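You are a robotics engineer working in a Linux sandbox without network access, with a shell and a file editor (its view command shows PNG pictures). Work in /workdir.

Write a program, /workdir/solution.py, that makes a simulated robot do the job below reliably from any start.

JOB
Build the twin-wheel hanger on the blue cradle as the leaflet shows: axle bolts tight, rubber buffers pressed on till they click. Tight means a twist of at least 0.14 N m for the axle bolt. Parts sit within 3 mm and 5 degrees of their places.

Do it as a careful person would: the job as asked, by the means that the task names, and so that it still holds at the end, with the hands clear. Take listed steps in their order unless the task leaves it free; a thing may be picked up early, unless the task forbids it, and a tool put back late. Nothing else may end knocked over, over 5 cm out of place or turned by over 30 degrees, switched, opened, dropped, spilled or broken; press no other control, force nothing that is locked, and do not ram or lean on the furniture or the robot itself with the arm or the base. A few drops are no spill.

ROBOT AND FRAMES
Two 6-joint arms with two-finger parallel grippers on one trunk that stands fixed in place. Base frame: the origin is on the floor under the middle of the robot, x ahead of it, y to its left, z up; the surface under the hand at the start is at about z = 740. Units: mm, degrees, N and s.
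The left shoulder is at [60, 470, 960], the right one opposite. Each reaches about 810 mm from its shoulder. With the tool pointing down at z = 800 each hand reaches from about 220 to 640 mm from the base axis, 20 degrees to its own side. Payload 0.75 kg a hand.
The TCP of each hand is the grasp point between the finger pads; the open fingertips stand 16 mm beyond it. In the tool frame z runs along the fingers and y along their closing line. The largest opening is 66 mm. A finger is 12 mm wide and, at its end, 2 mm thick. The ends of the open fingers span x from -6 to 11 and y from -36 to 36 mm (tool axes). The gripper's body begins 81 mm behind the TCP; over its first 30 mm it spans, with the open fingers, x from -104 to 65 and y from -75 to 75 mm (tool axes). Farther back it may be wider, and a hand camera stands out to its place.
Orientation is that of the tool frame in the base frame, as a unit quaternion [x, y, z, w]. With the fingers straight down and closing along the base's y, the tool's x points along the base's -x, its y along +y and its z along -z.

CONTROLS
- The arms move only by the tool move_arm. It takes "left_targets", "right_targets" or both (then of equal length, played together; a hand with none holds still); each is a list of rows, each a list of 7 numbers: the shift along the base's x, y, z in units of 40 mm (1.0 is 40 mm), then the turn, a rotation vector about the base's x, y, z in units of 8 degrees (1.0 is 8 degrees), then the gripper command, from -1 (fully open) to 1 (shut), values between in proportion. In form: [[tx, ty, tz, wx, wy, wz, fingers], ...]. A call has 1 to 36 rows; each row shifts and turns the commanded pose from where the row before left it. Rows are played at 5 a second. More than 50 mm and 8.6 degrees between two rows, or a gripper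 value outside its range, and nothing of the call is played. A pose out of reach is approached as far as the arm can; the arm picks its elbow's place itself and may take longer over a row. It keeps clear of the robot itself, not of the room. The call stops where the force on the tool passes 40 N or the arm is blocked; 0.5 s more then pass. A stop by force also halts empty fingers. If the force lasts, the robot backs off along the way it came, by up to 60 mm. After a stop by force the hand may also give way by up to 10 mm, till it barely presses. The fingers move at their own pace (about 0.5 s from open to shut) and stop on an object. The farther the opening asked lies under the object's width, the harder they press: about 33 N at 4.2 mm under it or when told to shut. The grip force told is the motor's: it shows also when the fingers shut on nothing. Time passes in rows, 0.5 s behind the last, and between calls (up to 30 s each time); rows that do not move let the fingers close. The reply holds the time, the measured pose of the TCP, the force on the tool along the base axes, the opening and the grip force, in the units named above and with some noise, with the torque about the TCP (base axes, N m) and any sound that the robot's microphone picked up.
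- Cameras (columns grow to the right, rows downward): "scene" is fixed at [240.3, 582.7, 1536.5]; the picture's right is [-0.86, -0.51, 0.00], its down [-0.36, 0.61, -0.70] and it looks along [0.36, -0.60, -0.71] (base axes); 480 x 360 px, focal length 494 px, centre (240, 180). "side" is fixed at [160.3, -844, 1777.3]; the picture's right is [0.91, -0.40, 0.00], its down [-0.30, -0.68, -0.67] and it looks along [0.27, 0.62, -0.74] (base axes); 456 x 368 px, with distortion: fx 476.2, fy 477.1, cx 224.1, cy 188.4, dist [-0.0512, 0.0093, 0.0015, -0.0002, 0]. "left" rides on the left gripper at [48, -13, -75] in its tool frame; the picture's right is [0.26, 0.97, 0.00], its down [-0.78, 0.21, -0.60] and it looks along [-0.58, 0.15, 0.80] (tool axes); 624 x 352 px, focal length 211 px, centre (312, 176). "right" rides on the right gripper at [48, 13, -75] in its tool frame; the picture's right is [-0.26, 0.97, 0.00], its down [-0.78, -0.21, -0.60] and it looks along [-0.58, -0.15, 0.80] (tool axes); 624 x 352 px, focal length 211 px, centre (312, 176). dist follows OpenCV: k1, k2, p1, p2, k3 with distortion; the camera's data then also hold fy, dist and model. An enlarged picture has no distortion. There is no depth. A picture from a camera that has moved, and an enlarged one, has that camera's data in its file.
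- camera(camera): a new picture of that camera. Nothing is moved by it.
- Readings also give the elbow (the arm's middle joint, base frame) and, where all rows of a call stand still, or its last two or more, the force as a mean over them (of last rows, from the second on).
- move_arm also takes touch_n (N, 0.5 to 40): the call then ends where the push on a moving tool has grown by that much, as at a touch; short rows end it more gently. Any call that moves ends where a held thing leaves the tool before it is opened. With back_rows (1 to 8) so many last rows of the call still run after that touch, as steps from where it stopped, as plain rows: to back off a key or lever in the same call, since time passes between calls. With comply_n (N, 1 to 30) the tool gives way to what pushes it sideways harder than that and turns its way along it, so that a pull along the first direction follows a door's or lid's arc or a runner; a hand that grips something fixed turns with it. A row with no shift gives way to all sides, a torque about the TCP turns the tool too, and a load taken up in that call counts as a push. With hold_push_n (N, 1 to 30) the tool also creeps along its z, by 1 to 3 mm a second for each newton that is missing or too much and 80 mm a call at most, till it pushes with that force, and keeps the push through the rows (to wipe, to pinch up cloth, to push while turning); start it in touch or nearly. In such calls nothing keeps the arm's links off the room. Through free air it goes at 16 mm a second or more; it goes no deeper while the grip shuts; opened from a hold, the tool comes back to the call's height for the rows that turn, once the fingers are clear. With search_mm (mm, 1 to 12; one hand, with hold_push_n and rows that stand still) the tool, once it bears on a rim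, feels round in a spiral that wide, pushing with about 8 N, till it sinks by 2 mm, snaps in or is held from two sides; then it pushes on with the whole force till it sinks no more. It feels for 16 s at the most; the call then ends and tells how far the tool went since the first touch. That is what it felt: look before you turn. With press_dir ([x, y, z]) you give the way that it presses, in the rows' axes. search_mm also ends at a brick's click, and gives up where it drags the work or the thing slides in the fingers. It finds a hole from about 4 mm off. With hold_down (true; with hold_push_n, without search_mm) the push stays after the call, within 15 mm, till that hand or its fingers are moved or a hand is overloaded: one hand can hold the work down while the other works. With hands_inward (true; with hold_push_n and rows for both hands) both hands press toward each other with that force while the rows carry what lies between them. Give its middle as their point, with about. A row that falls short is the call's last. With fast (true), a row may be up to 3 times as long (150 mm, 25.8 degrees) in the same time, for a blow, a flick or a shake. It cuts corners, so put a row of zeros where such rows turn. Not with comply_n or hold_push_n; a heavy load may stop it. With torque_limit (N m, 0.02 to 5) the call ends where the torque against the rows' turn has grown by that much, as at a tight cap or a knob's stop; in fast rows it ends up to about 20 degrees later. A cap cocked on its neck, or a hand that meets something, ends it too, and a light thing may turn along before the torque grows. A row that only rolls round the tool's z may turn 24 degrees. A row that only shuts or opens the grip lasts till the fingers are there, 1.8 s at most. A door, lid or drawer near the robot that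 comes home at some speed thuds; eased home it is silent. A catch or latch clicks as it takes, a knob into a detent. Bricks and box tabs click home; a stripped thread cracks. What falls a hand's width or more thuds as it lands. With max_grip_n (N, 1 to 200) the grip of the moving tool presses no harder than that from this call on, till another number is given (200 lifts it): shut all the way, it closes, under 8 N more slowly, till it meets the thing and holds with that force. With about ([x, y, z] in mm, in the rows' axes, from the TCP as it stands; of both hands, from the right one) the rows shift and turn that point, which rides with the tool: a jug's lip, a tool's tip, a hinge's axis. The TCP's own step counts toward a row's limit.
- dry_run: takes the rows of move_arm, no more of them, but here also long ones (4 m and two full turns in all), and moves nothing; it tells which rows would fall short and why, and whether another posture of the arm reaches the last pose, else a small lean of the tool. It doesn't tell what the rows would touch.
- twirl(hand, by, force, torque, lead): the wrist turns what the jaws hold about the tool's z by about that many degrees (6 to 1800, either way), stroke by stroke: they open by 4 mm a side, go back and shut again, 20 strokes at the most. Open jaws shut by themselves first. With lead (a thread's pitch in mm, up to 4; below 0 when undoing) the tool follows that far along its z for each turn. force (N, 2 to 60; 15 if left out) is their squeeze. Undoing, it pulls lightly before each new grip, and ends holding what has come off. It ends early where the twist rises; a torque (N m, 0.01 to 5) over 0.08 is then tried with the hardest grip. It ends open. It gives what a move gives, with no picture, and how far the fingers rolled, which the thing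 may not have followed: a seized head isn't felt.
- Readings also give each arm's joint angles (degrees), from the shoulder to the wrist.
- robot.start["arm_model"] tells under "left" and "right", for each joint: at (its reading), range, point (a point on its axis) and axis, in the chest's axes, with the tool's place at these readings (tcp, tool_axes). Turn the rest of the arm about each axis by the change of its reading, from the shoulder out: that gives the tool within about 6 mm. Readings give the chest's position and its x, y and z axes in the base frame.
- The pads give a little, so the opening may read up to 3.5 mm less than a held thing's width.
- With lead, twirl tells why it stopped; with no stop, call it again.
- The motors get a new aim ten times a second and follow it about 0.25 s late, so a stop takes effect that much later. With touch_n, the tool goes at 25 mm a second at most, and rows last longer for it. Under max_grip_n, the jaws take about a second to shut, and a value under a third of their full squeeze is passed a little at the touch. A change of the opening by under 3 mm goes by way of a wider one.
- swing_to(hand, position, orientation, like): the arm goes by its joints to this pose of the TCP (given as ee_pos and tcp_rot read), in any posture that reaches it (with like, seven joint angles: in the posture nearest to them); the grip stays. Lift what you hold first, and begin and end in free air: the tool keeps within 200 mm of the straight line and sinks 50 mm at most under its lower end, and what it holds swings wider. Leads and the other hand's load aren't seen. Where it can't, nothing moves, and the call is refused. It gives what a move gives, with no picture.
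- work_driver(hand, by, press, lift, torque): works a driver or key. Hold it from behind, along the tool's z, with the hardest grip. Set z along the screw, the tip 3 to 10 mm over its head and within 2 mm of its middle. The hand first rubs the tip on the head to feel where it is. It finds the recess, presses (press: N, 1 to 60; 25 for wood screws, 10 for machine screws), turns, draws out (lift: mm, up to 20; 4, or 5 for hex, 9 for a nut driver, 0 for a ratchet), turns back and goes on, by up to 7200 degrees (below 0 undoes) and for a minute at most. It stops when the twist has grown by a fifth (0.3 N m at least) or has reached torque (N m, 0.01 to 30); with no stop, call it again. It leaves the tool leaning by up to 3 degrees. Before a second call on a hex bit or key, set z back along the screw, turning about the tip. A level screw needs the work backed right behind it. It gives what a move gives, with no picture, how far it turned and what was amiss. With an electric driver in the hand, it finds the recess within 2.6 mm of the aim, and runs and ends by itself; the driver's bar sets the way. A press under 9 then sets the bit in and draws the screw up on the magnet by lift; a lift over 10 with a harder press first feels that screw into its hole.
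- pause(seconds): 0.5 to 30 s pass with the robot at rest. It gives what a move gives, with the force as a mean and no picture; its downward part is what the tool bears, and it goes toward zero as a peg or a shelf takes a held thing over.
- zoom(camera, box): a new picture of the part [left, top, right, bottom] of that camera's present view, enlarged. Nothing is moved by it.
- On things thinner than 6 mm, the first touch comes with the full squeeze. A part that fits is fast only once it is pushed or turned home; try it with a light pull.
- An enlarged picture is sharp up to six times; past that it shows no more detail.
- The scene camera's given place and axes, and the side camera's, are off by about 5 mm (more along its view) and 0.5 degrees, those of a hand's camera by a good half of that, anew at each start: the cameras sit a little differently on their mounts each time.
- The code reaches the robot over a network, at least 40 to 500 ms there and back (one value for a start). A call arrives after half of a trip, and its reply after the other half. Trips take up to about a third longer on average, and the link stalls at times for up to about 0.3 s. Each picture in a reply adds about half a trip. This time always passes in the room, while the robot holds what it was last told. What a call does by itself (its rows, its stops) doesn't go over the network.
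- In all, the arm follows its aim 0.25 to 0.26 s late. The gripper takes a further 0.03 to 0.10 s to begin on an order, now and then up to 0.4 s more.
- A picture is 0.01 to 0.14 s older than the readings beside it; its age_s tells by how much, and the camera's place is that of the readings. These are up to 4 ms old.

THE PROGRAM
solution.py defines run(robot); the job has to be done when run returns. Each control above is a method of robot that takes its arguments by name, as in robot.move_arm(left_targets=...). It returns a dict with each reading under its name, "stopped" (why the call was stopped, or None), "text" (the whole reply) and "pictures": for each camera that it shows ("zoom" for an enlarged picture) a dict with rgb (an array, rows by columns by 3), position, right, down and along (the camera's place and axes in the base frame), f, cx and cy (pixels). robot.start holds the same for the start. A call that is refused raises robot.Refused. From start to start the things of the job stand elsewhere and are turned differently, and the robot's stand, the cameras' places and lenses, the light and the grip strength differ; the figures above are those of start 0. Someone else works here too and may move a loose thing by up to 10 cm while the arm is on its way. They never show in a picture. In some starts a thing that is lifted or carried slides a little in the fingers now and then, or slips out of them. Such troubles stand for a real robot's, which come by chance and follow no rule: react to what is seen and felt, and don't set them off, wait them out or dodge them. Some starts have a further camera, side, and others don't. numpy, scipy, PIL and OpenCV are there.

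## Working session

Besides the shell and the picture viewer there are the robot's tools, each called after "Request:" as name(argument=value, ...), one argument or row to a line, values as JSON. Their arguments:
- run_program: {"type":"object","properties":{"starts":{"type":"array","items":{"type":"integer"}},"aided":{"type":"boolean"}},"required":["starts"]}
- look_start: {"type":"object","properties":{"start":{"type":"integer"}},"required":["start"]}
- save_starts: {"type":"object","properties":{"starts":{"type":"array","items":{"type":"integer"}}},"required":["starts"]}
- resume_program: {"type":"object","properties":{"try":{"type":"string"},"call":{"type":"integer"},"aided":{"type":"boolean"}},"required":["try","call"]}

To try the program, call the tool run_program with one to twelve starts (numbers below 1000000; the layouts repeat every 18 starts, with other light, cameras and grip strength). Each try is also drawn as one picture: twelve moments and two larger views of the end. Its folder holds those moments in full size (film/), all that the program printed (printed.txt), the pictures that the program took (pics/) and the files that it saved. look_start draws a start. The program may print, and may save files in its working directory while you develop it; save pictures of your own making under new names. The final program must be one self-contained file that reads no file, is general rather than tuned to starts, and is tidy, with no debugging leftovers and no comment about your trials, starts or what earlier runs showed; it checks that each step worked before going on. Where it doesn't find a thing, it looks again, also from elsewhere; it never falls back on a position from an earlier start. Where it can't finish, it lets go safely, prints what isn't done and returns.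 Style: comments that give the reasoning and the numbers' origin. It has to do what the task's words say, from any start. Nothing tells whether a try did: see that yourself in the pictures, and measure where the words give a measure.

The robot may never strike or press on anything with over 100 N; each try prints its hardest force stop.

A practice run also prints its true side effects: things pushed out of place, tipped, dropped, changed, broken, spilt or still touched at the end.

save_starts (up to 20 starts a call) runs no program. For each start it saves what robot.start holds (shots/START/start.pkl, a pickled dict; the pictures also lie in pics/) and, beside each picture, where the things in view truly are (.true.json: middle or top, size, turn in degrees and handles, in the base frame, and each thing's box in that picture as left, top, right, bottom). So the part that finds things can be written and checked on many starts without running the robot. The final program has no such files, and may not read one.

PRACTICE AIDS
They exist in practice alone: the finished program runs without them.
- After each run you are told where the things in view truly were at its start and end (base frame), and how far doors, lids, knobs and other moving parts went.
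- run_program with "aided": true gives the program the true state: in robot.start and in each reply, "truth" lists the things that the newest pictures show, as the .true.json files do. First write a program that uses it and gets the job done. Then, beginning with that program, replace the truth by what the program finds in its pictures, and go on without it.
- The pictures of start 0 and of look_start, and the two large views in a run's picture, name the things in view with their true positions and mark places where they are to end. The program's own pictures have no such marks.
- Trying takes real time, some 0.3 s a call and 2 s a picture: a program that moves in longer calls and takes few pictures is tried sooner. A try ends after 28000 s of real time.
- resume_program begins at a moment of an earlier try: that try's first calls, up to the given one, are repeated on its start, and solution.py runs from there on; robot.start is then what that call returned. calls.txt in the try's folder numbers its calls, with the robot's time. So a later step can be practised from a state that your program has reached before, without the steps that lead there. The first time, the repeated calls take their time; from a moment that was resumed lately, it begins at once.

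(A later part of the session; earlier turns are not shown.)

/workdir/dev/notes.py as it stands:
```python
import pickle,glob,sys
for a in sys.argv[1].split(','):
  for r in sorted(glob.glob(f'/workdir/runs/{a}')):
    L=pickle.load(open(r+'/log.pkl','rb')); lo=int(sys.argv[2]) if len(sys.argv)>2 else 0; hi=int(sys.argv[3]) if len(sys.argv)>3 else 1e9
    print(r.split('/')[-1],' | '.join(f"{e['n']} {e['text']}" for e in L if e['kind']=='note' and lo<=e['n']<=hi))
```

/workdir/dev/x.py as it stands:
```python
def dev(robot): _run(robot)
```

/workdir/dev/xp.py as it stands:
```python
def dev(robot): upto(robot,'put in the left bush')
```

```bash
cd /workdir && for r in runs/034*; do echo -n "${r: -3}: "; python3 dev/notes.py "${r#runs/}" | tr '|' '\n' | grep -E "bolt (l|r) |peck bolt|!!.* bolt:|tight " | grep -v "no way" | sed 's/put in the [a-z]* bolt: the//; s/peck bolt/peck/; s/tight \([0-9]*\) .*/tight \1/' | tr '\n' ';' | tr -s ' ' | cut -c1-900; echo; done; python3 dev/notes.py '034*227' 520 800 | tr '|' '\n' | grep short | tr '\n' ' '
```

```text
216:  421 bolt r (-55, 'top') 8.4 ; 464 peck 0.2 [-1.4 -0.7] 0.0 ; 550 tight 18; 554 bolt r (-55, 'top') 5.7 ; 595 peck 0.3 [-0.8 -0.6] 0.0 ; 690 tight 18;

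217:  410 bolt r (-50, 'top') 6.2 ; 451 peck -1.3 [ 0.2 -0.2] 0.0 ; 543 tight 19; 547 bolt r (-55, 'top') 5.8 ; 589 peck 0.1 [-1.6 0.5] -0.1 ; 685 tight 18;

218: 
219: 
220:  521 bolt r (-85, 'shank') 9.8 stage ; 548 bolt r (-50, 'top') 5.6 ; 589 peck -1.0 [0.8 0.7] 0.0 ; 696 tight 19; 700 bolt r (-85, 'shank') 9.8 stage ; 725 bolt r (-55, 'top') 5.6 ; 772 peck 0.3 [-0. -0.4] 0.0 ; 885 tight 18;

221:  545 bolt r (90, 'pinch') 18.0 stage ; 556 !! bolt is held so that it does not reach its place ; 560 !! bolt is held so that it does not reach its place ; 578 bolt l (-50, 'top') 5.6 ; 620 peck -1.1 [ 1.1 -0.3] 0.0 ; 712 tight 18; 716 bolt r (-55, 'top') 5.8 ; 759 peck 0.0 [-1. -0.6] 0.0 ; 855 tight 19;

222: 
223: 
225:  536 bolt r (90, 'pinch') 16.0 stage ; 546 !! bolt is held so that it does not reach its place ; 719 peck 23.5 [-0.2 -0.4] 0.0 ; 820 peck 23.3 [ 1. -1.3] 0.0 ; 820 !! bolt does not go into its hole ; 859 bolt r (75, 'shank') 9.6 stage ; 870 !! grip on the bolt failed ; 875 bolt r (-85, 'shank') 10.2 stage ; 902 bolt l (-50, 'top') 5.5 ; 946 peck -1.3 [-0.1 -0.8] 0.0 ; 1039 tight 18; 1043 bolt r (90, 'pinch') 11.8 stage ; 1071 bolt r (-50, 'top') 5.6 ; 1113 peck 0.1 [-0. 0.3] 0.0 ; 1212 tight 19;

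227:  520 bolt r (80, 'shank') 9.8 stage ; 608 !! fingers do not get down round the bolt ; 613 bolt r (-85, 'shank') 10.4 stage ; 701 !! fingers do not get down round the bolt ; 706 bolt r (75, 'shank') 11.7 stage ; 794 !! fingers do not get down round the bolt ; 799 bolt r (90, 'pinch') 11.7 stage ; 823 bolt r (-50, 'top') 5.6 ; 865 peck 0.3 [-0.9 -1.2] 0.0 ; 956 tight 18; 960 bolt r (-50, 'top') 5.7 ; 998 peck 0.4 [0.2 0. ] 0.0 ; 1109 tight 19;

230: 
233:  427 bolt r (-90, 'shank') 9.8 stage ; 454 bolt l (-55, 'top') 5.6 ; 499 peck -0.6 [0.7 0.3] 0.0 ; 608 tight 18; 612 bolt r (-50, 'top') 5.8 ; 653 peck -0.6 [0.8 0.1] 0.0 ; 743 tight 18;

 608 short 10.8   701 short 11.6   794 short 10.5  
```

```bash
cd /workdir && wc -l src/*.py dev/dbg.py dev/x.py dev/xp.py && cat src/e_arm.py
```

```text
    95 src/a_math.py
   155 src/b_shapes.py
   245 src/c_vision.py
   117 src/d_things.py
   312 src/e_arm.py
   211 src/f_find.py
   152 src/g_plan.py
   300 src/h_bench.py
   338 src/i_hands.py
   434 src/j_job.py
    77 dev/dbg.py
     1 dev/x.py
     1 dev/xp.py
  2438 total


# ----------------------------------------------------------------------------------------------
# The arms
# ----------------------------------------------------------------------------------------------

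# Links as in robot.start["arm_model"]. The upper arm has a kink of 59.55 mm.
UPPER_ARM, KINK, FOREARM, HAND = np.hypot(300, 59.55), np.degrees(np.arctan2(59.55, 300)), 300.0, 199.75
# The joints' ranges less a margin for their lag; the wrist keeps clear of its singular, straight pose.
LOWEST, HIGHEST = np.array([-150, -80, 26, -165, 12, -170]), np.array([150, 68.5, 165, 165, 121, 170])
SOFTNESS = np.array([0.3, 0.21, 0.16, 0.7, 0.58, 5.5])      # degrees for each N m, from pressing on the bench
WIND_UP = np.array([1.2, 1.8, 1.2, 1.5, 1.5, 2.5])          # a tool that is stuck is pushed by no more: some 6 to 10 N
MOST_LAG = np.array([0.7, 1.1, 1.4, 0.7, 0.8, 1.1])         # a steady lag beyond this comes from a touch, not from the joints
FULLY_OPEN = 66.0


def chain(q):
    """A point on each joint's axis, the axes and the tool's pose, all from the shoulder."""
    waist = rz(q[0])
    forearm = waist @ ry(q[1] + q[2])
    rolled = forearm @ rz(q[3])
    R = rolled @ ry(q[4]) @ rz(q[5])
    elbow = UPPER_ARM * (waist @ ry(q[1] + KINK))[:, 2]
    wrist = elbow + FOREARM * forearm[:, 2]
    return (np.array([0 * UP, 0 * UP, elbow, wrist, wrist, wrist]),
            np.array([UP, waist[:, 1], waist[:, 1], forearm[:, 2], rolled[:, 1], R[:, 2]]), pose(wrist + HAND * R[:, 2], R))


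def jacobian(q, point=(0, 0, 0)):
    """The shift (mm) of a point in the tool's frame and the tool's turn, for each degree of each joint."""
    points, axes, T = chain(q)
    return np.r_[np.cross(axes, app(T, point) - points).T * RAD, axes.T]


def joints_for(T):
    """The elbow-up joint angles for a tool pose given from the shoulder; out of reach the arm is straight."""
    wrist = T[:3, 3] - HAND * T[:3, 2]
    d, slope = norm(wrist), angle(UP, wrist)
    a, b = (np.degrees(np.arccos(np.clip((m * m + d * d - n * n) / (2 * m * d), -1, 1)))
            for m, n in ((UPPER_ARM, FOREARM), (FOREARM, UPPER_ARM)))
    M = (rz(heading(wrist)) @ ry(slope + b)).T @ T[:3, :3]
    return np.array([heading(wrist), slope - a - KINK, a + b + KINK, heading(M[:, 2]), angle(UP, M[:, 2]), heading([-M[2, 0], M[2, 1]])])


def tool_axes(azimuth, lean):
    """Fingers down, closing level, their tips swung by lean toward the azimuth; the camera is behind them."""
    return rz(azimuth) @ ry(180 - lean)


def pose_error(wanted, actual, point=(0, 0, 0)):
    return np.r_[app(wanted, point) - app(actual, point), rotvec(wanted[:3, :3] @ actual[:3, :3].T)]


class Trouble(Exception):
    """Something did not go as planned; the step may be tried again."""


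class Arm:
    """One arm, moved by true poses.

    Two errors lie between a command and the truth. The joints lag behind their aims by their sag and by a
    band of friction: both are learnt from the readings (lag) and added to each command. The readings are
    off by joint offsets, which the hand's camera measures (offsets, shift), and by a small rest that holds
    only near the last picture (local)."""

    def __init__(self, robot, side):
        self.robot, self.side = robot, side
        self.shoulder = np.round(robot.start['chest position']) + [60, 470 * SIDES[side], 0]
        self.offsets, self.shift, self.local = np.zeros(6), np.zeros(3), np.eye(4)
        # All places are counted from the cradle, so the shift and the waist also take up the error of its first guess.
        askew = np.r_[1, np.zeros(5), np.cross(UP, self.shoulder - [500, 0, 0]) * RAD]
        self.model_doubt = np.diag([0.7, 0.6, 0.6, 2, 1.2, 2.5, 15, 15, 2]) ** 2 + 1.5 ** 2 * np.outer(askew, askew)
        self.reset_lag()
        self.way, self.opening, self.load = np.zeros(6), FULLY_OPEN, 0.0
        self.part = self.in_hand = self.source = self.aim = self.grey = None
        self.troubles, self.clicked = 0, False
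        self.take(robot.start)
        self.mount = inv(self.read) @ Picture(robot.start['pictures'][side]).read

    # ---- readings and the model ----

    def take(self, reply):
        self.read = pose(reply[self.side + '_ee_pos'], Rotation.from_quat(reply[self.side + '_tcp_rot']).as_matrix())
        self.q = joints_for(pose(-self.shoulder) @ self.read)
        self.width, self.squeeze = reply[self.side + '_gripper_width'], reply[self.side + '_finger_force']
        self.twist = reply[self.side + '_moment'][2]
        self.clicked |= any(line.startswith('heard') and ('snap' in line or 'click' in line) for line in reply['text'].splitlines())
        self.carry_along()

    def carry_along(self):
        if self.part:
            self.part.T = self.T @ self.in_hand

    def model(self, q):
        return pose(self.shoulder + self.shift) @ chain(q + self.offsets)[2]

    @property
    def T(self):
        return self.local @ self.model(self.q)

    def joints(self, T):
        return joints_for(pose(-self.shoulder - self.shift) @ inv(self.local) @ T) - self.offsets

    def sag(self, q, push=0.0):
        """How far the aims must lie from the joints to bear the arm and its load, and to push down (N)."""
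        points, axes, T = chain(q)
        elbow, wrist = points[2], points[3]
        # Weights in N with their places and the number of joints that bear them.
        weights = ((6.0, elbow * 2 / 3, 2), (5.6, (elbow + wrist) / 2, 3), (7.5, app(T, [-20, 0, -100]), 6),
                   (self.load - push, app(T, [0, 0, 10]), 6))
        return SOFTNESS * sum(w / 1000 * (np.cross(p - points, UP) * axes).sum(1) * (np.arange(6) < n) for w, p, n in weights)

    def aim_for(self, q, push=0.0):
        return q + self.sag(q, push) + self.lag[:6] + self.way * self.lag[6:]

    def reset_lag(self):
        """Each joint's steady lag and half the width of its band (degrees), as they are on average."""
        self.lag = np.r_[np.zeros(6), 0.22, 0.85, 0.36, 0.12, 0.05, 0.3]
        self.lag_doubt = np.diag(np.r_[0.1, 0.4, 0.4, 0.3, 0.3, 0.3, 0.08, 0.12, 0.12, 0.06, 0.04, 0.08]) ** 2

    def learn_lag(self, travelled):
        """A Kalman step on the joints that were at an edge of their band. Aims jitter by 0.7 mm and 0.25 degrees."""
        self.lag_doubt[:6, :6] += np.diag([0.3, 1, 1, 1, 1, 1]) * 0.2 ** 2 * min(0.02 + travelled / 150, 1)
        use = (abs(self.way) == 1) | (np.arange(6) >= 3)
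        to_joints = np.linalg.inv(jacobian(self.q))
        noise = to_joints @ np.diag([0.7] * 3 + [0.25] * 3) ** 2 @ to_joints.T + 0.07 ** 2 * np.eye(6)
        H = np.c_[np.eye(6), np.diag(self.way)][use]
        gain = self.lag_doubt @ H.T @ np.linalg.inv(H @ self.lag_doubt @ H.T + noise[use][:, use])
        self.lag += gain @ np.clip(self.aim - self.aim_for(self.q), -1, 1)[use]
        self.lag[:6] = np.clip(self.lag[:6], -MOST_LAG, MOST_LAG)
        self.lag_doubt -= gain @ H @ self.lag_doubt

    # ---- commands ----

    def swing(self, q):
        """Goes to these joints by an absolute command; rows are relative, so this tells where the aim is."""
        aim = np.clip(q, LOWEST - 3, HIGHEST + 1) + self.sag(q) + self.lag[:6]
        T = pose(self.shoulder) @ chain(aim)[2]
        like = np.insert(aim * ([-1, 1, 1, -1, 1, -1] if self.side == 'left' else 1), 2, 0)
        self.take(self.robot.swing_to(hand=self.side, position=T[:3, 3].tolist(), like=like.tolist(),
                                      orientation=Rotation.from_matrix(T[:3, :3]).as_quat().tolist()))
        self.aim, self.way = aim, np.zeros(6)

    def play(self, aims, **options):
        """Plays a row for each aim (more if it is too long for one)."""
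        poses, rows = [chain(u)[2] for u in [self.aim, *aims]], []
        for a, b in zip(poses, poses[1:]):
            step = pose_error(b, a)
            n = int(max(norm(step[:3]) / 48, norm(step[3:]) / 8.4)) + 1
            rows += [[*(step[:3] / n / 40).tolist(), *(step[3:] / n / 8).tolist(), float(1 - 2 * self.opening / FULLY_OPEN)]] * n
        self.aim = aims[-1]
        for i in range(0, len(rows), 36):
            reply = self.robot.move_arm(**{self.side + '_targets': rows[i:i + 36]}, **options)
            self.take(reply)
            if reply['stopped']:
                raise Trouble(f"the {self.side} arm was {reply['stopped']}")

    def aims_along(self, path, push=0.0):
        """Aims that take the joints along a path; each is put at the edge of its band that it moves toward."""
        aims, rest = [], self.q.copy()
        for q in path:
            moving = abs(q - rest) > 0.08
            self.way, rest = np.where(moving, np.sign(q - rest), self.way), np.where(moving, q, rest)
            aims.append(self.aim_for(q, push))
        return aims

    def follow(self, path, speed=40.0, opening=None, fingers_first=False, push=None):
        """Along a path of joint angles at up to speed mm a row, easing out so that nothing overshoots.
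        With a push (N, downward) the tool is in touch with something; otherwise it has to arrive."""
        path = np.array([self.q, *path])
        if abs(np.diff(path, axis=0)).max() > 90:
            raise Trouble(f'the {self.side} wrist would have to turn over on its way')
        poses = [chain(q)[2] for q in path]
        steps = [pose_error(b, a) for a, b in zip(poses, poses[1:])]
        length = np.cumsum([0] + [max(norm(s[:3]), 5 * norm(s[3:]), 4.5 * abs(d).max(), 1e-6) for s, d in zip(steps, np.diff(path, axis=0))])
        marks, step = [length[-1]], min(speed, 5.0)
        while marks[0] > 1.3 * step:
            marks.insert(0, marks[0] - step)
            step = min(speed, 2.5 * step)
        self.opening = self.opening if opening is None else opening
        aims = self.aims_along(np.array([np.interp(marks, length, joint) for joint in path.T]).T, push or 0)
        self.play([self.aim] * fingers_first + aims + aims[-1:] * int(length[-1] > 40))
        if push is None:
            short = pose_error(chain(path[-1])[2], chain(self.q)[2])
            if norm(short[:3]) > 18 or norm(short[3:]) > 5:     # three times what the joints' friction explains
                self.reset_lag()
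                raise Trouble(f'the {self.side} arm did not get where it was sent')
            self.learn_lag(length[-1])

    def line(self, goal, start=None):
        """Joint angles along the straight way to a pose."""
        start = self.T if start is None else start
        step = pose_error(goal, start)
        n = int(max(norm(step[:3]) / 10, norm(step[3:]) / 4)) + 1
        return [self.joints(pose(start[:3, 3] + step[:3] * s, rot(step[3:] * s) @ start[:3, :3])) for s in np.arange(1, n + 1) / n]

    def nudge(self, goal, point, planned=0.0):
        """One small step that brings a point of the tool toward its goal; gives the shift that was commanded.

        Each mm of command adds jitter, so the step is kept close to the planned one, and a joint doesn't turn
        back across its band for a small gain: the others make up for it, at the price of up to 1.5 degrees."""
        error = pose_error(goal, self.T, point)
        scale = np.array([0.2, 0.2, 0.4] + [1.5 if norm(error[3:]) < 1.5 else 0.12] * 3)
        moving, turning_back = np.array([100, 30, 30, 60, 80, 8]), np.array([60, 150, 100, 0, 0, 8])
        A, error, options = jacobian(self.q, point) / scale[:, None], error / scale, []
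        for free in product((True, False), repeat=4):
            free = np.r_[free[:3], True, True, free[3]]
            B = A * free
            step = np.linalg.solve(B.T @ B + np.diag(moving), B.T @ error + moving * planned * free)
            options.append((((B @ step - error) ** 2 + moving * (step - planned) ** 2 + turning_back * (step * self.way < 0)).sum(), step))
        step = min(options, key=lambda option: option[0])[1]
        way = np.where(abs(step) > [0, 0, 0, 0.05, 0.03, 0], np.sign(step), self.way)
        aim, self.way = self.aim + (way - self.way) * self.lag[6:], way
        lead = aim - self.aim_for(self.q)
        step = np.clip(step, np.minimum(-WIND_UP - lead, 0), np.maximum(WIND_UP - lead, 0))
        self.play([aim + step])
        return jacobian(self.q, point)[:3] @ step

    def settle(self, goal, point, within=0.5, tries=4):
        for _ in range(tries):
            error = pose_error(goal, self.T, point)
            if norm(error[:2]) < within and abs(error[2]) < 1.2 and norm(error[3:]) < 2:
                break
            self.nudge(goal, point)

    def lower(self, goal, point, step=1.5, give=8.0, guided=-np.inf, patience=0, way=None):
        """Takes a point of the tool straight down to its goal, and tells how high over that it ends.

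        The arm is soft, so a touch shows as a command that runs ahead of the tool: give (mm) of that, 2 to 3 N,
        ends it. With patience it first feels round for a hole in so many steps of a spiral. Under the height
        guided, the hole leads the way and nothing is corrected sideways. A way gives the pose for each height."""
        ahead, felt, way = 0.0, 0, way or partial(raised, goal)
        for _ in range(80 + patience):
            error = pose_error(goal, self.T, point)[:3]
            height, touching = -error[2], ahead > give
            if height < 0.4 or (touching and (felt >= patience or height < guided)):
                break
            felt += touching
            aside = -error * [1, 1, 0] if height < guided else 0.06 * felt * rz(35 * felt)[:, 0]
            down = 0 if touching else min(step, max(height / 2, 0.6))
            commanded = self.nudge(pose(aside) @ way(height - down), point, self.joints(way(height - down)) - self.joints(way(height)))
            ahead = max(ahead - commanded[2] - height - pose_error(goal, self.T, point)[2], 0)
        return -pose_error(goal, self.T, point)[2]

    def relax(self):
        """Puts each aim in the middle of its band: the arm stays where it is and presses on nothing."""
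        self.way = np.zeros(6)
        self.play([self.aim_for(self.q)])

    def set_fingers(self, opening, **options):
        self.opening = min(opening, FULLY_OPEN)
        self.play([self.aim] * 2, **options)

    # ---- the hand's camera ----

    def look(self, *spots):
        """A picture, and an enlarged one of each spot (centre, radius)."""
        view = View(Picture(self.robot.camera(camera=self.side)['pictures'][self.side]), self.T @ self.mount)
        view.q, view.grey, view.fingers = self.q, self.grey, make_fingers(self.width, inv(self.mount))
        view.mask_fingers(view.pictures[0])
        for centre, radius in spots:
            self.enlarge(view, centre, radius)
        return view

    def enlarge(self, view, centre, radius):
        wide = view.pictures[0]
        depth = max(app(inv(view.T), centre)[2], 20)
        half = wide.size / 2 * np.clip(2.3 * radius * wide.f / depth / wide.size[1], 1 / 6, 0.8)     # sharp up to six times
        middle = np.clip(view.project(centre), half, wide.size - half)
        reply = self.robot.zoom(camera=self.side, box=np.r_[middle - half, middle + half].tolist())
        view.pictures.append(Picture(reply['pictures']['zoom']))
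        view.mask_fingers(view.pictures[-1])

    def enlarged(self, view, centre, radius):
        """A copy of a view, with the wide picture and a new enlarged one."""
        close = copy(view)
        close.pictures = view.pictures[:1]
        self.enlarge(close, centre, radius)
        return close

    def find_mount(self, view):
        """The camera sits some mm off its given place on the hand: the fingers in its pictures tell where."""
        self.enlarge(view, app(self.T, [0, 0, 8]), 48)
        fingers, seen = make_fingers(self.width, np.eye(4)), View(view.pictures[0], self.mount.copy())
        seen.pictures = view.pictures
        for finger in fingers:
            finger.held = True
        found = fit(seen, fingers, [Freedom(seen, [3, 3, 3, 0.25, 0.25, 0.25])])
        if min(share for share, _ in found.values()) < 0.5:
            raise Trouble(f'the {self.side} fingers are not to be made out')
        self.mount, view.T, view.fingers = seen.T, self.T @ seen.T, make_fingers(self.width, inv(seen.T))
        for picture in view.pictures:
            view.mask_fingers(picture)

    def sighting_jacobian(self, q):
        return np.c_[jacobian(q + self.offsets, self.mount[:3, 3]), np.eye(6, 3)]

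    def camera_doubt(self, q):
        """How far the camera may be off the model: by its own doubt, and by 1 mm and 0.3 degrees that it can't explain."""
        H = self.sighting_jacobian(q)
        return H @ self.model_doubt @ H.T + np.diag([1.0] * 3 + [0.3] * 3) ** 2

    def believe(self, view, doubt):
        """A Kalman step on the model; and from here on the tool is taken to be where this fitted view puts it."""
        H = self.sighting_jacobian(view.q)
        before = self.camera_doubt(view.q)
        gain = self.model_doubt @ H.T @ np.linalg.inv(before)
        step = gain @ pose_error(view.T, self.model(view.q) @ self.mount)
        self.offsets, self.shift = self.offsets + step[:6], self.shift + step[6:]
        self.model_doubt = self.model_doubt - gain @ (before - doubt) @ gain.T
        self.local = view.T @ inv(self.mount) @ inv(self.model(view.q))
        self.carry_along()
```

```bash
cd /workdir && cat src/i_hands.py | head -420
```

```text
# ----------------------------------------------------------------------------------------------
# Handling: measuring from close by, picking up and setting down
# ----------------------------------------------------------------------------------------------

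WEIGHT = dict(frame=4.7, wheel=0.4, bush=0.15, washer=0.05, bolt=0.35, buffer=0.05)     # N, from their sizes
HARDEST, EMPTY = 200, 3.0       # the squeeze that lifts the limit, and the opening under which nothing is held
SQUEEZE = dict(frame=HARDEST, wheel=15, bush=25, washer=12, bolt=25, buffer=15)         # N
PIVOT = np.array([np.mean(PINS), 0, 0])     # on the cradle; the frame has some 2 degrees of play about it


class Hands(Bench):
    # ---- measuring ----

    def sight(self, arm, spot, hiding=()):
        """A view, with the arm measured against the cradle and the hanger as far as they are in it."""
        view = arm.look(spot)
        start = view.T = arm.model(view.q) @ arm.mount
        arm.believe(view, arm.camera_doubt(view.q))
        before = [thing.T for thing in self.built]
        camera = Freedom([view, arm.part] if arm.part else view, arm.camera_doubt(view.q))
        play = [Freedom(self.built, [0.3, 0.3, 0, 0, 0, 1], self.cradle.T @ pose(PIVOT))] if self.built else []
        found = fit(view, [self.cradle, *self.built[:1]], [camera, *play], [*self.known, *hiding]).values()
        count = sum(n for _, n in found)
        if count < 60 or sum(share * n for share, n in found) < FOUND * count:
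            view.T, camera.doubt = start, arm.camera_doubt(view.q)
            for thing, T in zip(self.built, before):
                thing.T = T
        view.doubt = camera.doubt + np.diag([0.3] * 3 + [0.1] * 3) ** 2
        arm.believe(view, view.doubt)
        return view

    def step_back(self, arm):
        arm.follow(arm.line(pose([-12, 12 * SIDES[arm.side], 20]) @ arm.T), 15)

    def locate(self, arm, thing, seat=None):
        """Measures a thing from close by, and if need be from a little higher, where it glints differently.
        If it isn't about where it was, it has to be looked for anew."""
        lying = 45 < angle(thing.T[:3, 2], UP) < 135
        for again in (False, True):
            if again:
                self.step_back(arm)
            view = self.sight(arm, (thing.middle, thing.radius + 10))
            start, was, options = view.T, seat() if seat else thing.T, []
            for wider, rest in ((1, [0.5, 0.5, 0.5]), (2.5, [3, 4, 4])):        # what has fallen may lie on other things
                view.T, thing.T = start, was
                sigma = wider * np.r_[3, 3, 2, 2, 2, 2] if thing is self.frame else [2.5 * wider, 2.5 * wider, *rest, 5 * wider * lying]
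                share, count = fit(view, [thing], [Freedom(thing, sigma, pose(thing.middle)), Freedom(view, view.doubt)], self.known)[thing]
                if count > 25 and (thing is self.frame or has_colour(view, thing, self.known)):
                    options.append((share - 0.13 * (wider > 1 and thing.name == 'bolt') - 0.05 * (wider > 1), thing.T, view.T))
                    if share > (0.6 if thing.name in ('frame', 'bolt') else 0.8):
                        break
            if not seat and thing is not self.frame and thing.fallen and not any(option[0] > 0.8 for option in options):
                view.T = start      # from afar, one pose is easily taken for another
                score, T = self.best_pose(view, app(was, thing.centre), thing)
                if score > 0.7:
                    options.append((score - 0.1, T, start))
            share, thing.T, view.T = max(options, key=lambda option: option[0], default=(0, was, start))
            if share > (0.45 if thing.name == 'bolt' else 0.58):
                arm.believe(view, view.doubt)
                return view
            thing.T, view.T = was, start
        self.forget(thing)
        if isinstance(thing, Part):
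            self.scan(arm, view, [thing.name])
            self.mistaken.append(self.lost_at)
        raise Trouble(f'the {thing.name} is not where it was expected')

    def post_watcher(self, arm, place):
        """Takes the other hand to where it sees a place from the side, well clear of this one."""
        other = self.arms[1 - self.arms.index(arm)]
        way = unit((place - other.shoulder) * [1, 1, 0])
        self.travel(other, pose((place - 235 * way) * [1, 1, 0] + (BENCH + 125) * UP, tool_axes(heading(way), 20)), FULLY_OPEN)
        return other

    def measure_hold(self, arm, spot, watcher=None):
        """Measures the arm and how the thing sits in its fingers; gives the views. The thing turns most easily
        about their closing line, and may have slid."""
        self.check_grip(arm)
        part, views = arm.part, [self.sight(watcher, spot, make_fingers(arm.width, arm.T))] if watcher else []
        views.append(self.sight(arm, spot))
        options, watched_from = [], views[0].T
        if part.name == 'bolt' and abs(arm.in_hand[1, 2]) < 0.5:      # the opening tells if flats or corners face the fingers
            arm.in_hand = arm.in_hand @ pose(R=rz(heading(arm.in_hand[1, :2]) - 90 * (arm.width > 19.6)))
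        pads = arm.T @ pose(TIP - [0, 0, 4])
        for slid, turned in [(1, 0), (3.5, 0)] + [(2, turned) for turned in (15, -15, 30, -30) if watcher]:
            part.T, views[0].T = pads @ pose(R=ry(turned)) @ inv(pads) @ arm.T @ arm.in_hand, watched_from
            freedom = Freedom(part, [1.5 * slid, 0.6, 1.5 * slid, 1.5 * slid, 3 * slid, 1.5 * slid], pads)
            share, count = fit(views, [part], [freedom] + [Freedom(view, view.doubt) for view in views[:-1]],
                               self.known + make_fingers(arm.width, arm.T))[part]
            options.append(((share - 0.08 * (slid > 1)) * (count > 15), part.T))
            if options[-1][0] > 0.78:
                break
        share, T = max(options, key=lambda option: option[0])
        if share > 0.4:
            arm.in_hand = inv(arm.T) @ T
        arm.carry_along()
        if share <= 0.4:
            raise Trouble(f'the {part.name} is not to be seen in the hand')
        return views

    # ---- picking up ----

    def descend(self, arm, goal, opening, over=6.0):
        """From the height of a look, takes the open fingers down round a thing; the last stretch goes by feel.
        Tells how far they stay short."""
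        arm.follow(arm.line(raised(goal, over + 1), raised(goal, HOVER)), 10, opening)
        arm.settle(raised(goal, over), TIP, 1.0, 3)
        return arm.lower(goal, TIP, 2.0, 10)

    @contextmanager
    def risking(self, tool):
        """If what is done within goes wrong, this tool pose is shunned from then on."""
        self.failed.append(tool)
        yield
        self.failed.pop()

    def take_hold(self, arm, thing, in_hand):
        arm.part, arm.in_hand, thing.held = thing, in_hand, True
        arm.load, arm.source, arm.troubles = WEIGHT[thing.name], thing.T, 0

    def pick(self, arm, key, thing):
        """Grips a thing where it lies. If a look from close by shows it elsewhere, the hand goes there and looks again."""
        self.use(arm)
        over = None
        for _ in range(3):
            room = self.room(thing)
            room.favourite = over
            way = room.reaches([arm], thing, thing.T, [(arm, key)]).get((arm, key))
            if not way:
                raise Trouble(f'the {thing.name} is out of reach')
            _, goal, opening, width = way
            if over is not None and (abs(pose_error(goal, over)) < 10).all():
                break
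            over = goal
            with self.risking(goal):
                self.travel(arm, raised(goal, HOVER), FULLY_OPEN)
            self.locate(arm, thing)
        with self.risking(goal):
            short = self.descend(arm, goal, opening)
            note('short', round(short, 1))
            if short > 5:
                raise Trouble(f'the fingers do not get down round the {thing.name}')
            arm.set_fingers(0, max_grip_n=SQUEEZE[thing.name])
            if not width - 5.5 < arm.width < width + 2:
                raise Trouble(f'the grip on the {thing.name} failed')
        # The closing fingers push the thing to the middle between them, and turn it square to them.
        hold = inv(arm.T) @ thing.T
        if thing is self.frame:
            square, point = turn_onto(hold[:3, 1] * np.sign(hold[1, 1]), [0, 1, 0]), FORK_GRIP * [1, key[1][0], 1]
        elif key[1] == 'pinch':
            square, point = turn_onto(hold[:3, 2] * np.sign(hold[1, 2]), [0, 1, 0]), thing.grip * UP
        else:
            square, point = turn_onto(hold[:3, 2], hold[:3, 2] * [1, 0, 1]), (SHANKS[thing.name][0] if key[1] == 'shank' else thing.grip) * UP
        point = app(hold, point)
        self.take_hold(arm, thing, pose([0, -point[1], 0]) @ about(point, square) @ hold)

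    def stages(self, thing):
        """Free places on the cradle where a thing can be set down for a new grip, each 2 mm over its floor."""
        if thing is self.frame:     # on both pads, with its tail beside the pins
            places = [pose([17, 55 * side, PLATE]) for side in (1, -1)]
        elif thing.name == 'wheel':
            places = [pose([-10, 50 * side, PLATE]) for side in (1, -1)]
        else:
            ways = [(0, 0)] if thing.name != 'bolt' else []
            if thing.name == 'bolt' or angle(thing.T[:3, 2], UP) > 45:       # what lies badly is first laid down better
                ways += [(tilt, yaw) for tilt in thing.rests if 0 < tilt < 180 for yaw in range(0, 360, 45)]
            if not thing.at_rest(thing.T):      # what leans on something may be set down as it is, to topple
                ways += [(angle(thing.T[:3, 2], UP), yaw) for yaw in range(0, 360, 45)]
            places = [pose([-65, 65 * side, 0]) @ thing.resting(*way) for side in (1, -1) for way in ways]
        places = [raised(self.cradle.T @ place, CRADLE_TOP + 2) for place in places]
        return [T for T in places if all(norm(app(T, thing.centre) - part.middle) > 50 for part in self.loose if part is not thing)]

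    def plan(self, thing, seat, stages):
        """The arm and grip that take a thing to its seat. Where no one grip serves well at both ends, they take
        it to a stage instead. Costs up to 7 are easy; a stage costs 4."""
        here, there = (self.room(thing, T).reaches(self.arms, thing, T) for T in (thing.T, seat))
        best = *best_carry(here, there), None
        for stage in stages:
            if best[0] > 7 and (abs(pose_error(stage, thing.T)) > 15).any():
                between = self.room(thing).reaches(self.arms, thing, stage, {*here, *there})
                cost, arm, key = best_carry(here, between)
                cost += min(best_carry(between, there)[0], 25) + 4
                best = min(best, (cost, arm, key, stage), key=lambda plan: plan[0])
        return best

    def fetch(self, thing, seat, may_lift=True):
        """Grips a thing so that it can be put on its seat; gives the arm."""
        for _ in range(4):
            if thing.held:
                return next(arm for arm in self.arms if arm.part is thing)
            cost, arm, key, stage = self.plan(thing, seat, self.stages(thing) if may_lift else [])
            note(thing.name, arm and arm.side[0], key, round(cost, 1), 'stage' * (stage is not None))
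            if arm is None:     # it may not be there at all, or lie otherwise
                self.forget(thing)
                self.mistaken.append(self.lost_at)
                break
            self.pick(arm, key, thing)
            if stage is not None:
                self.set_down(arm, stage)
        raise Trouble(f'there is no way to grip the {thing.name}')

    # ---- carrying and setting down ----

    def check_grip(self, arm):
        if arm.width < EMPTY:
            raise Trouble(f'the {arm.part.name} has slipped from the fingers')

    def tool_for(self, arm, target, like):
        """The tool pose that gives the held thing this pose. A round part only needs its axis to be right."""
        R = target[:3, :3]
        if arm.part is not self.frame:
            R = turn_onto((like @ arm.in_hand)[:3, 2], R[:, 2]) @ (like @ arm.in_hand)[:3, :3]
        return pose(target[:3, 3], R) @ inv(arm.in_hand)

    def easiest_hold(self, arm, target):
        """The cost and the tool pose of the easiest way to hold the thing in a pose; a round one may be spun."""
        poses = [target @ pose(R=rz(spin)) @ inv(arm.in_hand) for spin in ([0] if arm.part is self.frame else range(0, 360, 5))]
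        cost, goal, _ = self.room(arm.part, target).easiest(arm, [(0, T) for T in poses], arm.width, arm.part)
        return (cost, goal) if goal is not None else min(((strain(arm, T) + 50, T) for T in poses), key=lambda option: option[0])

    def carry(self, arm, target, height, planned=None):
        """Takes the held thing to a height over a pose, holding it as is easiest in the planned pose."""
        cost, goal = self.easiest_hold(arm, target if planned is None else planned)
        if cost == np.inf:
            raise Trouble(f'the {arm.part.name} is held so that it does not reach its place')
        goal = self.tool_for(arm, target, goal)
        self.use(arm)
        self.rise(arm, 25)      # slowly, for it may stand on a peg
        self.travel(arm, raised(goal, height))
        return goal

    def bring(self, arm, target, entry=0.0, planned=None, watched=False, beside=None):
        """Brings the held thing to 3 mm over a pose's entry, measured from close by; gives the tool pose at the
        target. That is a function, as it may be known better after each look. The hand's own camera can't tell
        a long part's tilt, so the other hand may watch; it also measures a loose part beside the target."""
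        part = arm.part
        goal = self.carry(arm, target(), entry + HOVER, planned)
        self.measure_hold(arm, (part.middle - HOVER / 2 * UP, part.radius + HOVER / 2))
        watcher = None
        for look in range(4):
            goal = self.tool_for(arm, target(), goal)
            if not allowed(arm.joints(raised(goal, entry))):
                raise Trouble(f'the {part.name} has turned in the fingers')
            if look and (abs(pose_error(raised(goal, entry + 10), arm.T)) < [6, 6, 8, 5, 5, 5]).all():
                break
            arm.follow(arm.line(raised(goal, entry + 10)), 8)
            watcher = watcher or watched and self.post_watcher(arm, part.p)
            views = self.measure_hold(arm, (part.middle - 8 * UP, part.radius + 12), watcher)
            if beside:
                was, scene = beside.T, self.known + make_fingers(arm.width, arm.T)
                if fit(views, [beside], [Freedom(beside, [1.5, 1.5, 0.3, 0, 0, 0])], scene)[beside][0] < 0.45:
                    beside.T = was
                if not has_colour(views[0], beside, scene):
                    self.built.remove(beside)
                    self.forget(beside)
                    raise Trouble(f'the {beside.name} is gone from its place')
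        else:
            raise Trouble(f'the {part.name} does not keep still in the fingers')
        point = self.lead_point(arm)
        for height in (7, 4):
            arm.nudge(raised(goal, entry + height), point)
        arm.settle(raised(goal, entry + 3), point)
        return goal

    def insert(self, arm, entry, *stages):
        """Takes the tip of the held part into a hole; each stage is a tool pose to aim at and a depth under the entry.

        The arm jitters by more than the hole's play, so the tip may land on the rim. To feel about there for
        long would turn the part in the fingers: it is lifted and aimed anew instead."""
        point, width = self.lead_point(arm), arm.width
        for again in (False, True):
            if again:
                self.rise(arm, 6)
                arm.settle(raised(stages[0][0], entry + 3), point)
            for goal, depth in stages:
                left = arm.lower(raised(goal, entry - depth), point, 1.0, 6, patience=5)
            note('peck', arm.part.name, round(left, 1), pose_error(goal, arm.T, point)[:2], round(arm.width - width, 1))
            self.check_grip(arm)
            if abs(arm.width - width) > 0.7:
                raise Trouble(f'the {arm.part.name} has moved in the fingers')
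            if left < 1.5 and norm(pose_error(goal, arm.T, point)[:2]) < 3.5:
                return
        raise Trouble(f'the {arm.part.name} does not go into its hole')

    def lead_point(self, arm):
        """The point of the held thing that has to be most exact, in the tool's frame."""
        return app(arm.in_hand, PIVOT - [FRAME_SEAT[0, 3], 0, 0] if arm.part is self.frame else [0, 0, 0])

    def fingertip_height(self, arm, tool):
        return app(tool, hand_points(arm.width)[0])[:, 2].min()

    def let_go(self, arm, room=5.0):
        part, arm.part, arm.load = arm.part, None, 0.0
        if part:
            part.held = False
        arm.set_fingers(arm.width + 2 + 2 * room)

    def rise(self, arm, height=HOVER):
        arm.follow(arm.line(raised(arm.T, height)), 10)

    def set_down(self, arm, stage):
        """By feel; the next grip begins with a look anyway."""
        part = arm.part
        goal = self.carry(arm, stage, 10)
        self.check_grip(arm)
        arm.lower(raised(goal, -12), app(arm.in_hand, part.centre), 2.0, 8)
        part.T = pose([*part.p[:2], stage[2, 3] - 2], stage[:3, :3])
        arm.part = None
        part.held = False
        self.let_go(arm)
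        self.rise(arm)

    def put_away(self, arm):
        part = arm.part
        places = self.stages(part) + [raised(arm.source, 2)] * (part.name in ('wheel', 'bolt'))
        if not places:
            raise Trouble(f'there is no room to set the {part.name} down')
        self.set_down(arm, min(places, key=lambda place: self.easiest_hold(arm, place)[0]))

    def recover(self):
        """After trouble: makes each arm's command known again and takes its hand clear. A thing that is still
        held gets one more try with the same grip, and is then set down."""
        for arm in self.arms:
            arm.swing(arm.q)
            part = arm.part
            if not part or arm.width < EMPTY:
                self.let_go(arm)
                if part:
                    self.forget(part)
            if arm.T[2, 3] < CARRY_HEIGHT + 30:
                self.rise(arm)
        for arm in self.arms:
            if arm.part:
                arm.troubles += 1
                if arm.troubles > 1:
                    self.put_away(arm)
```

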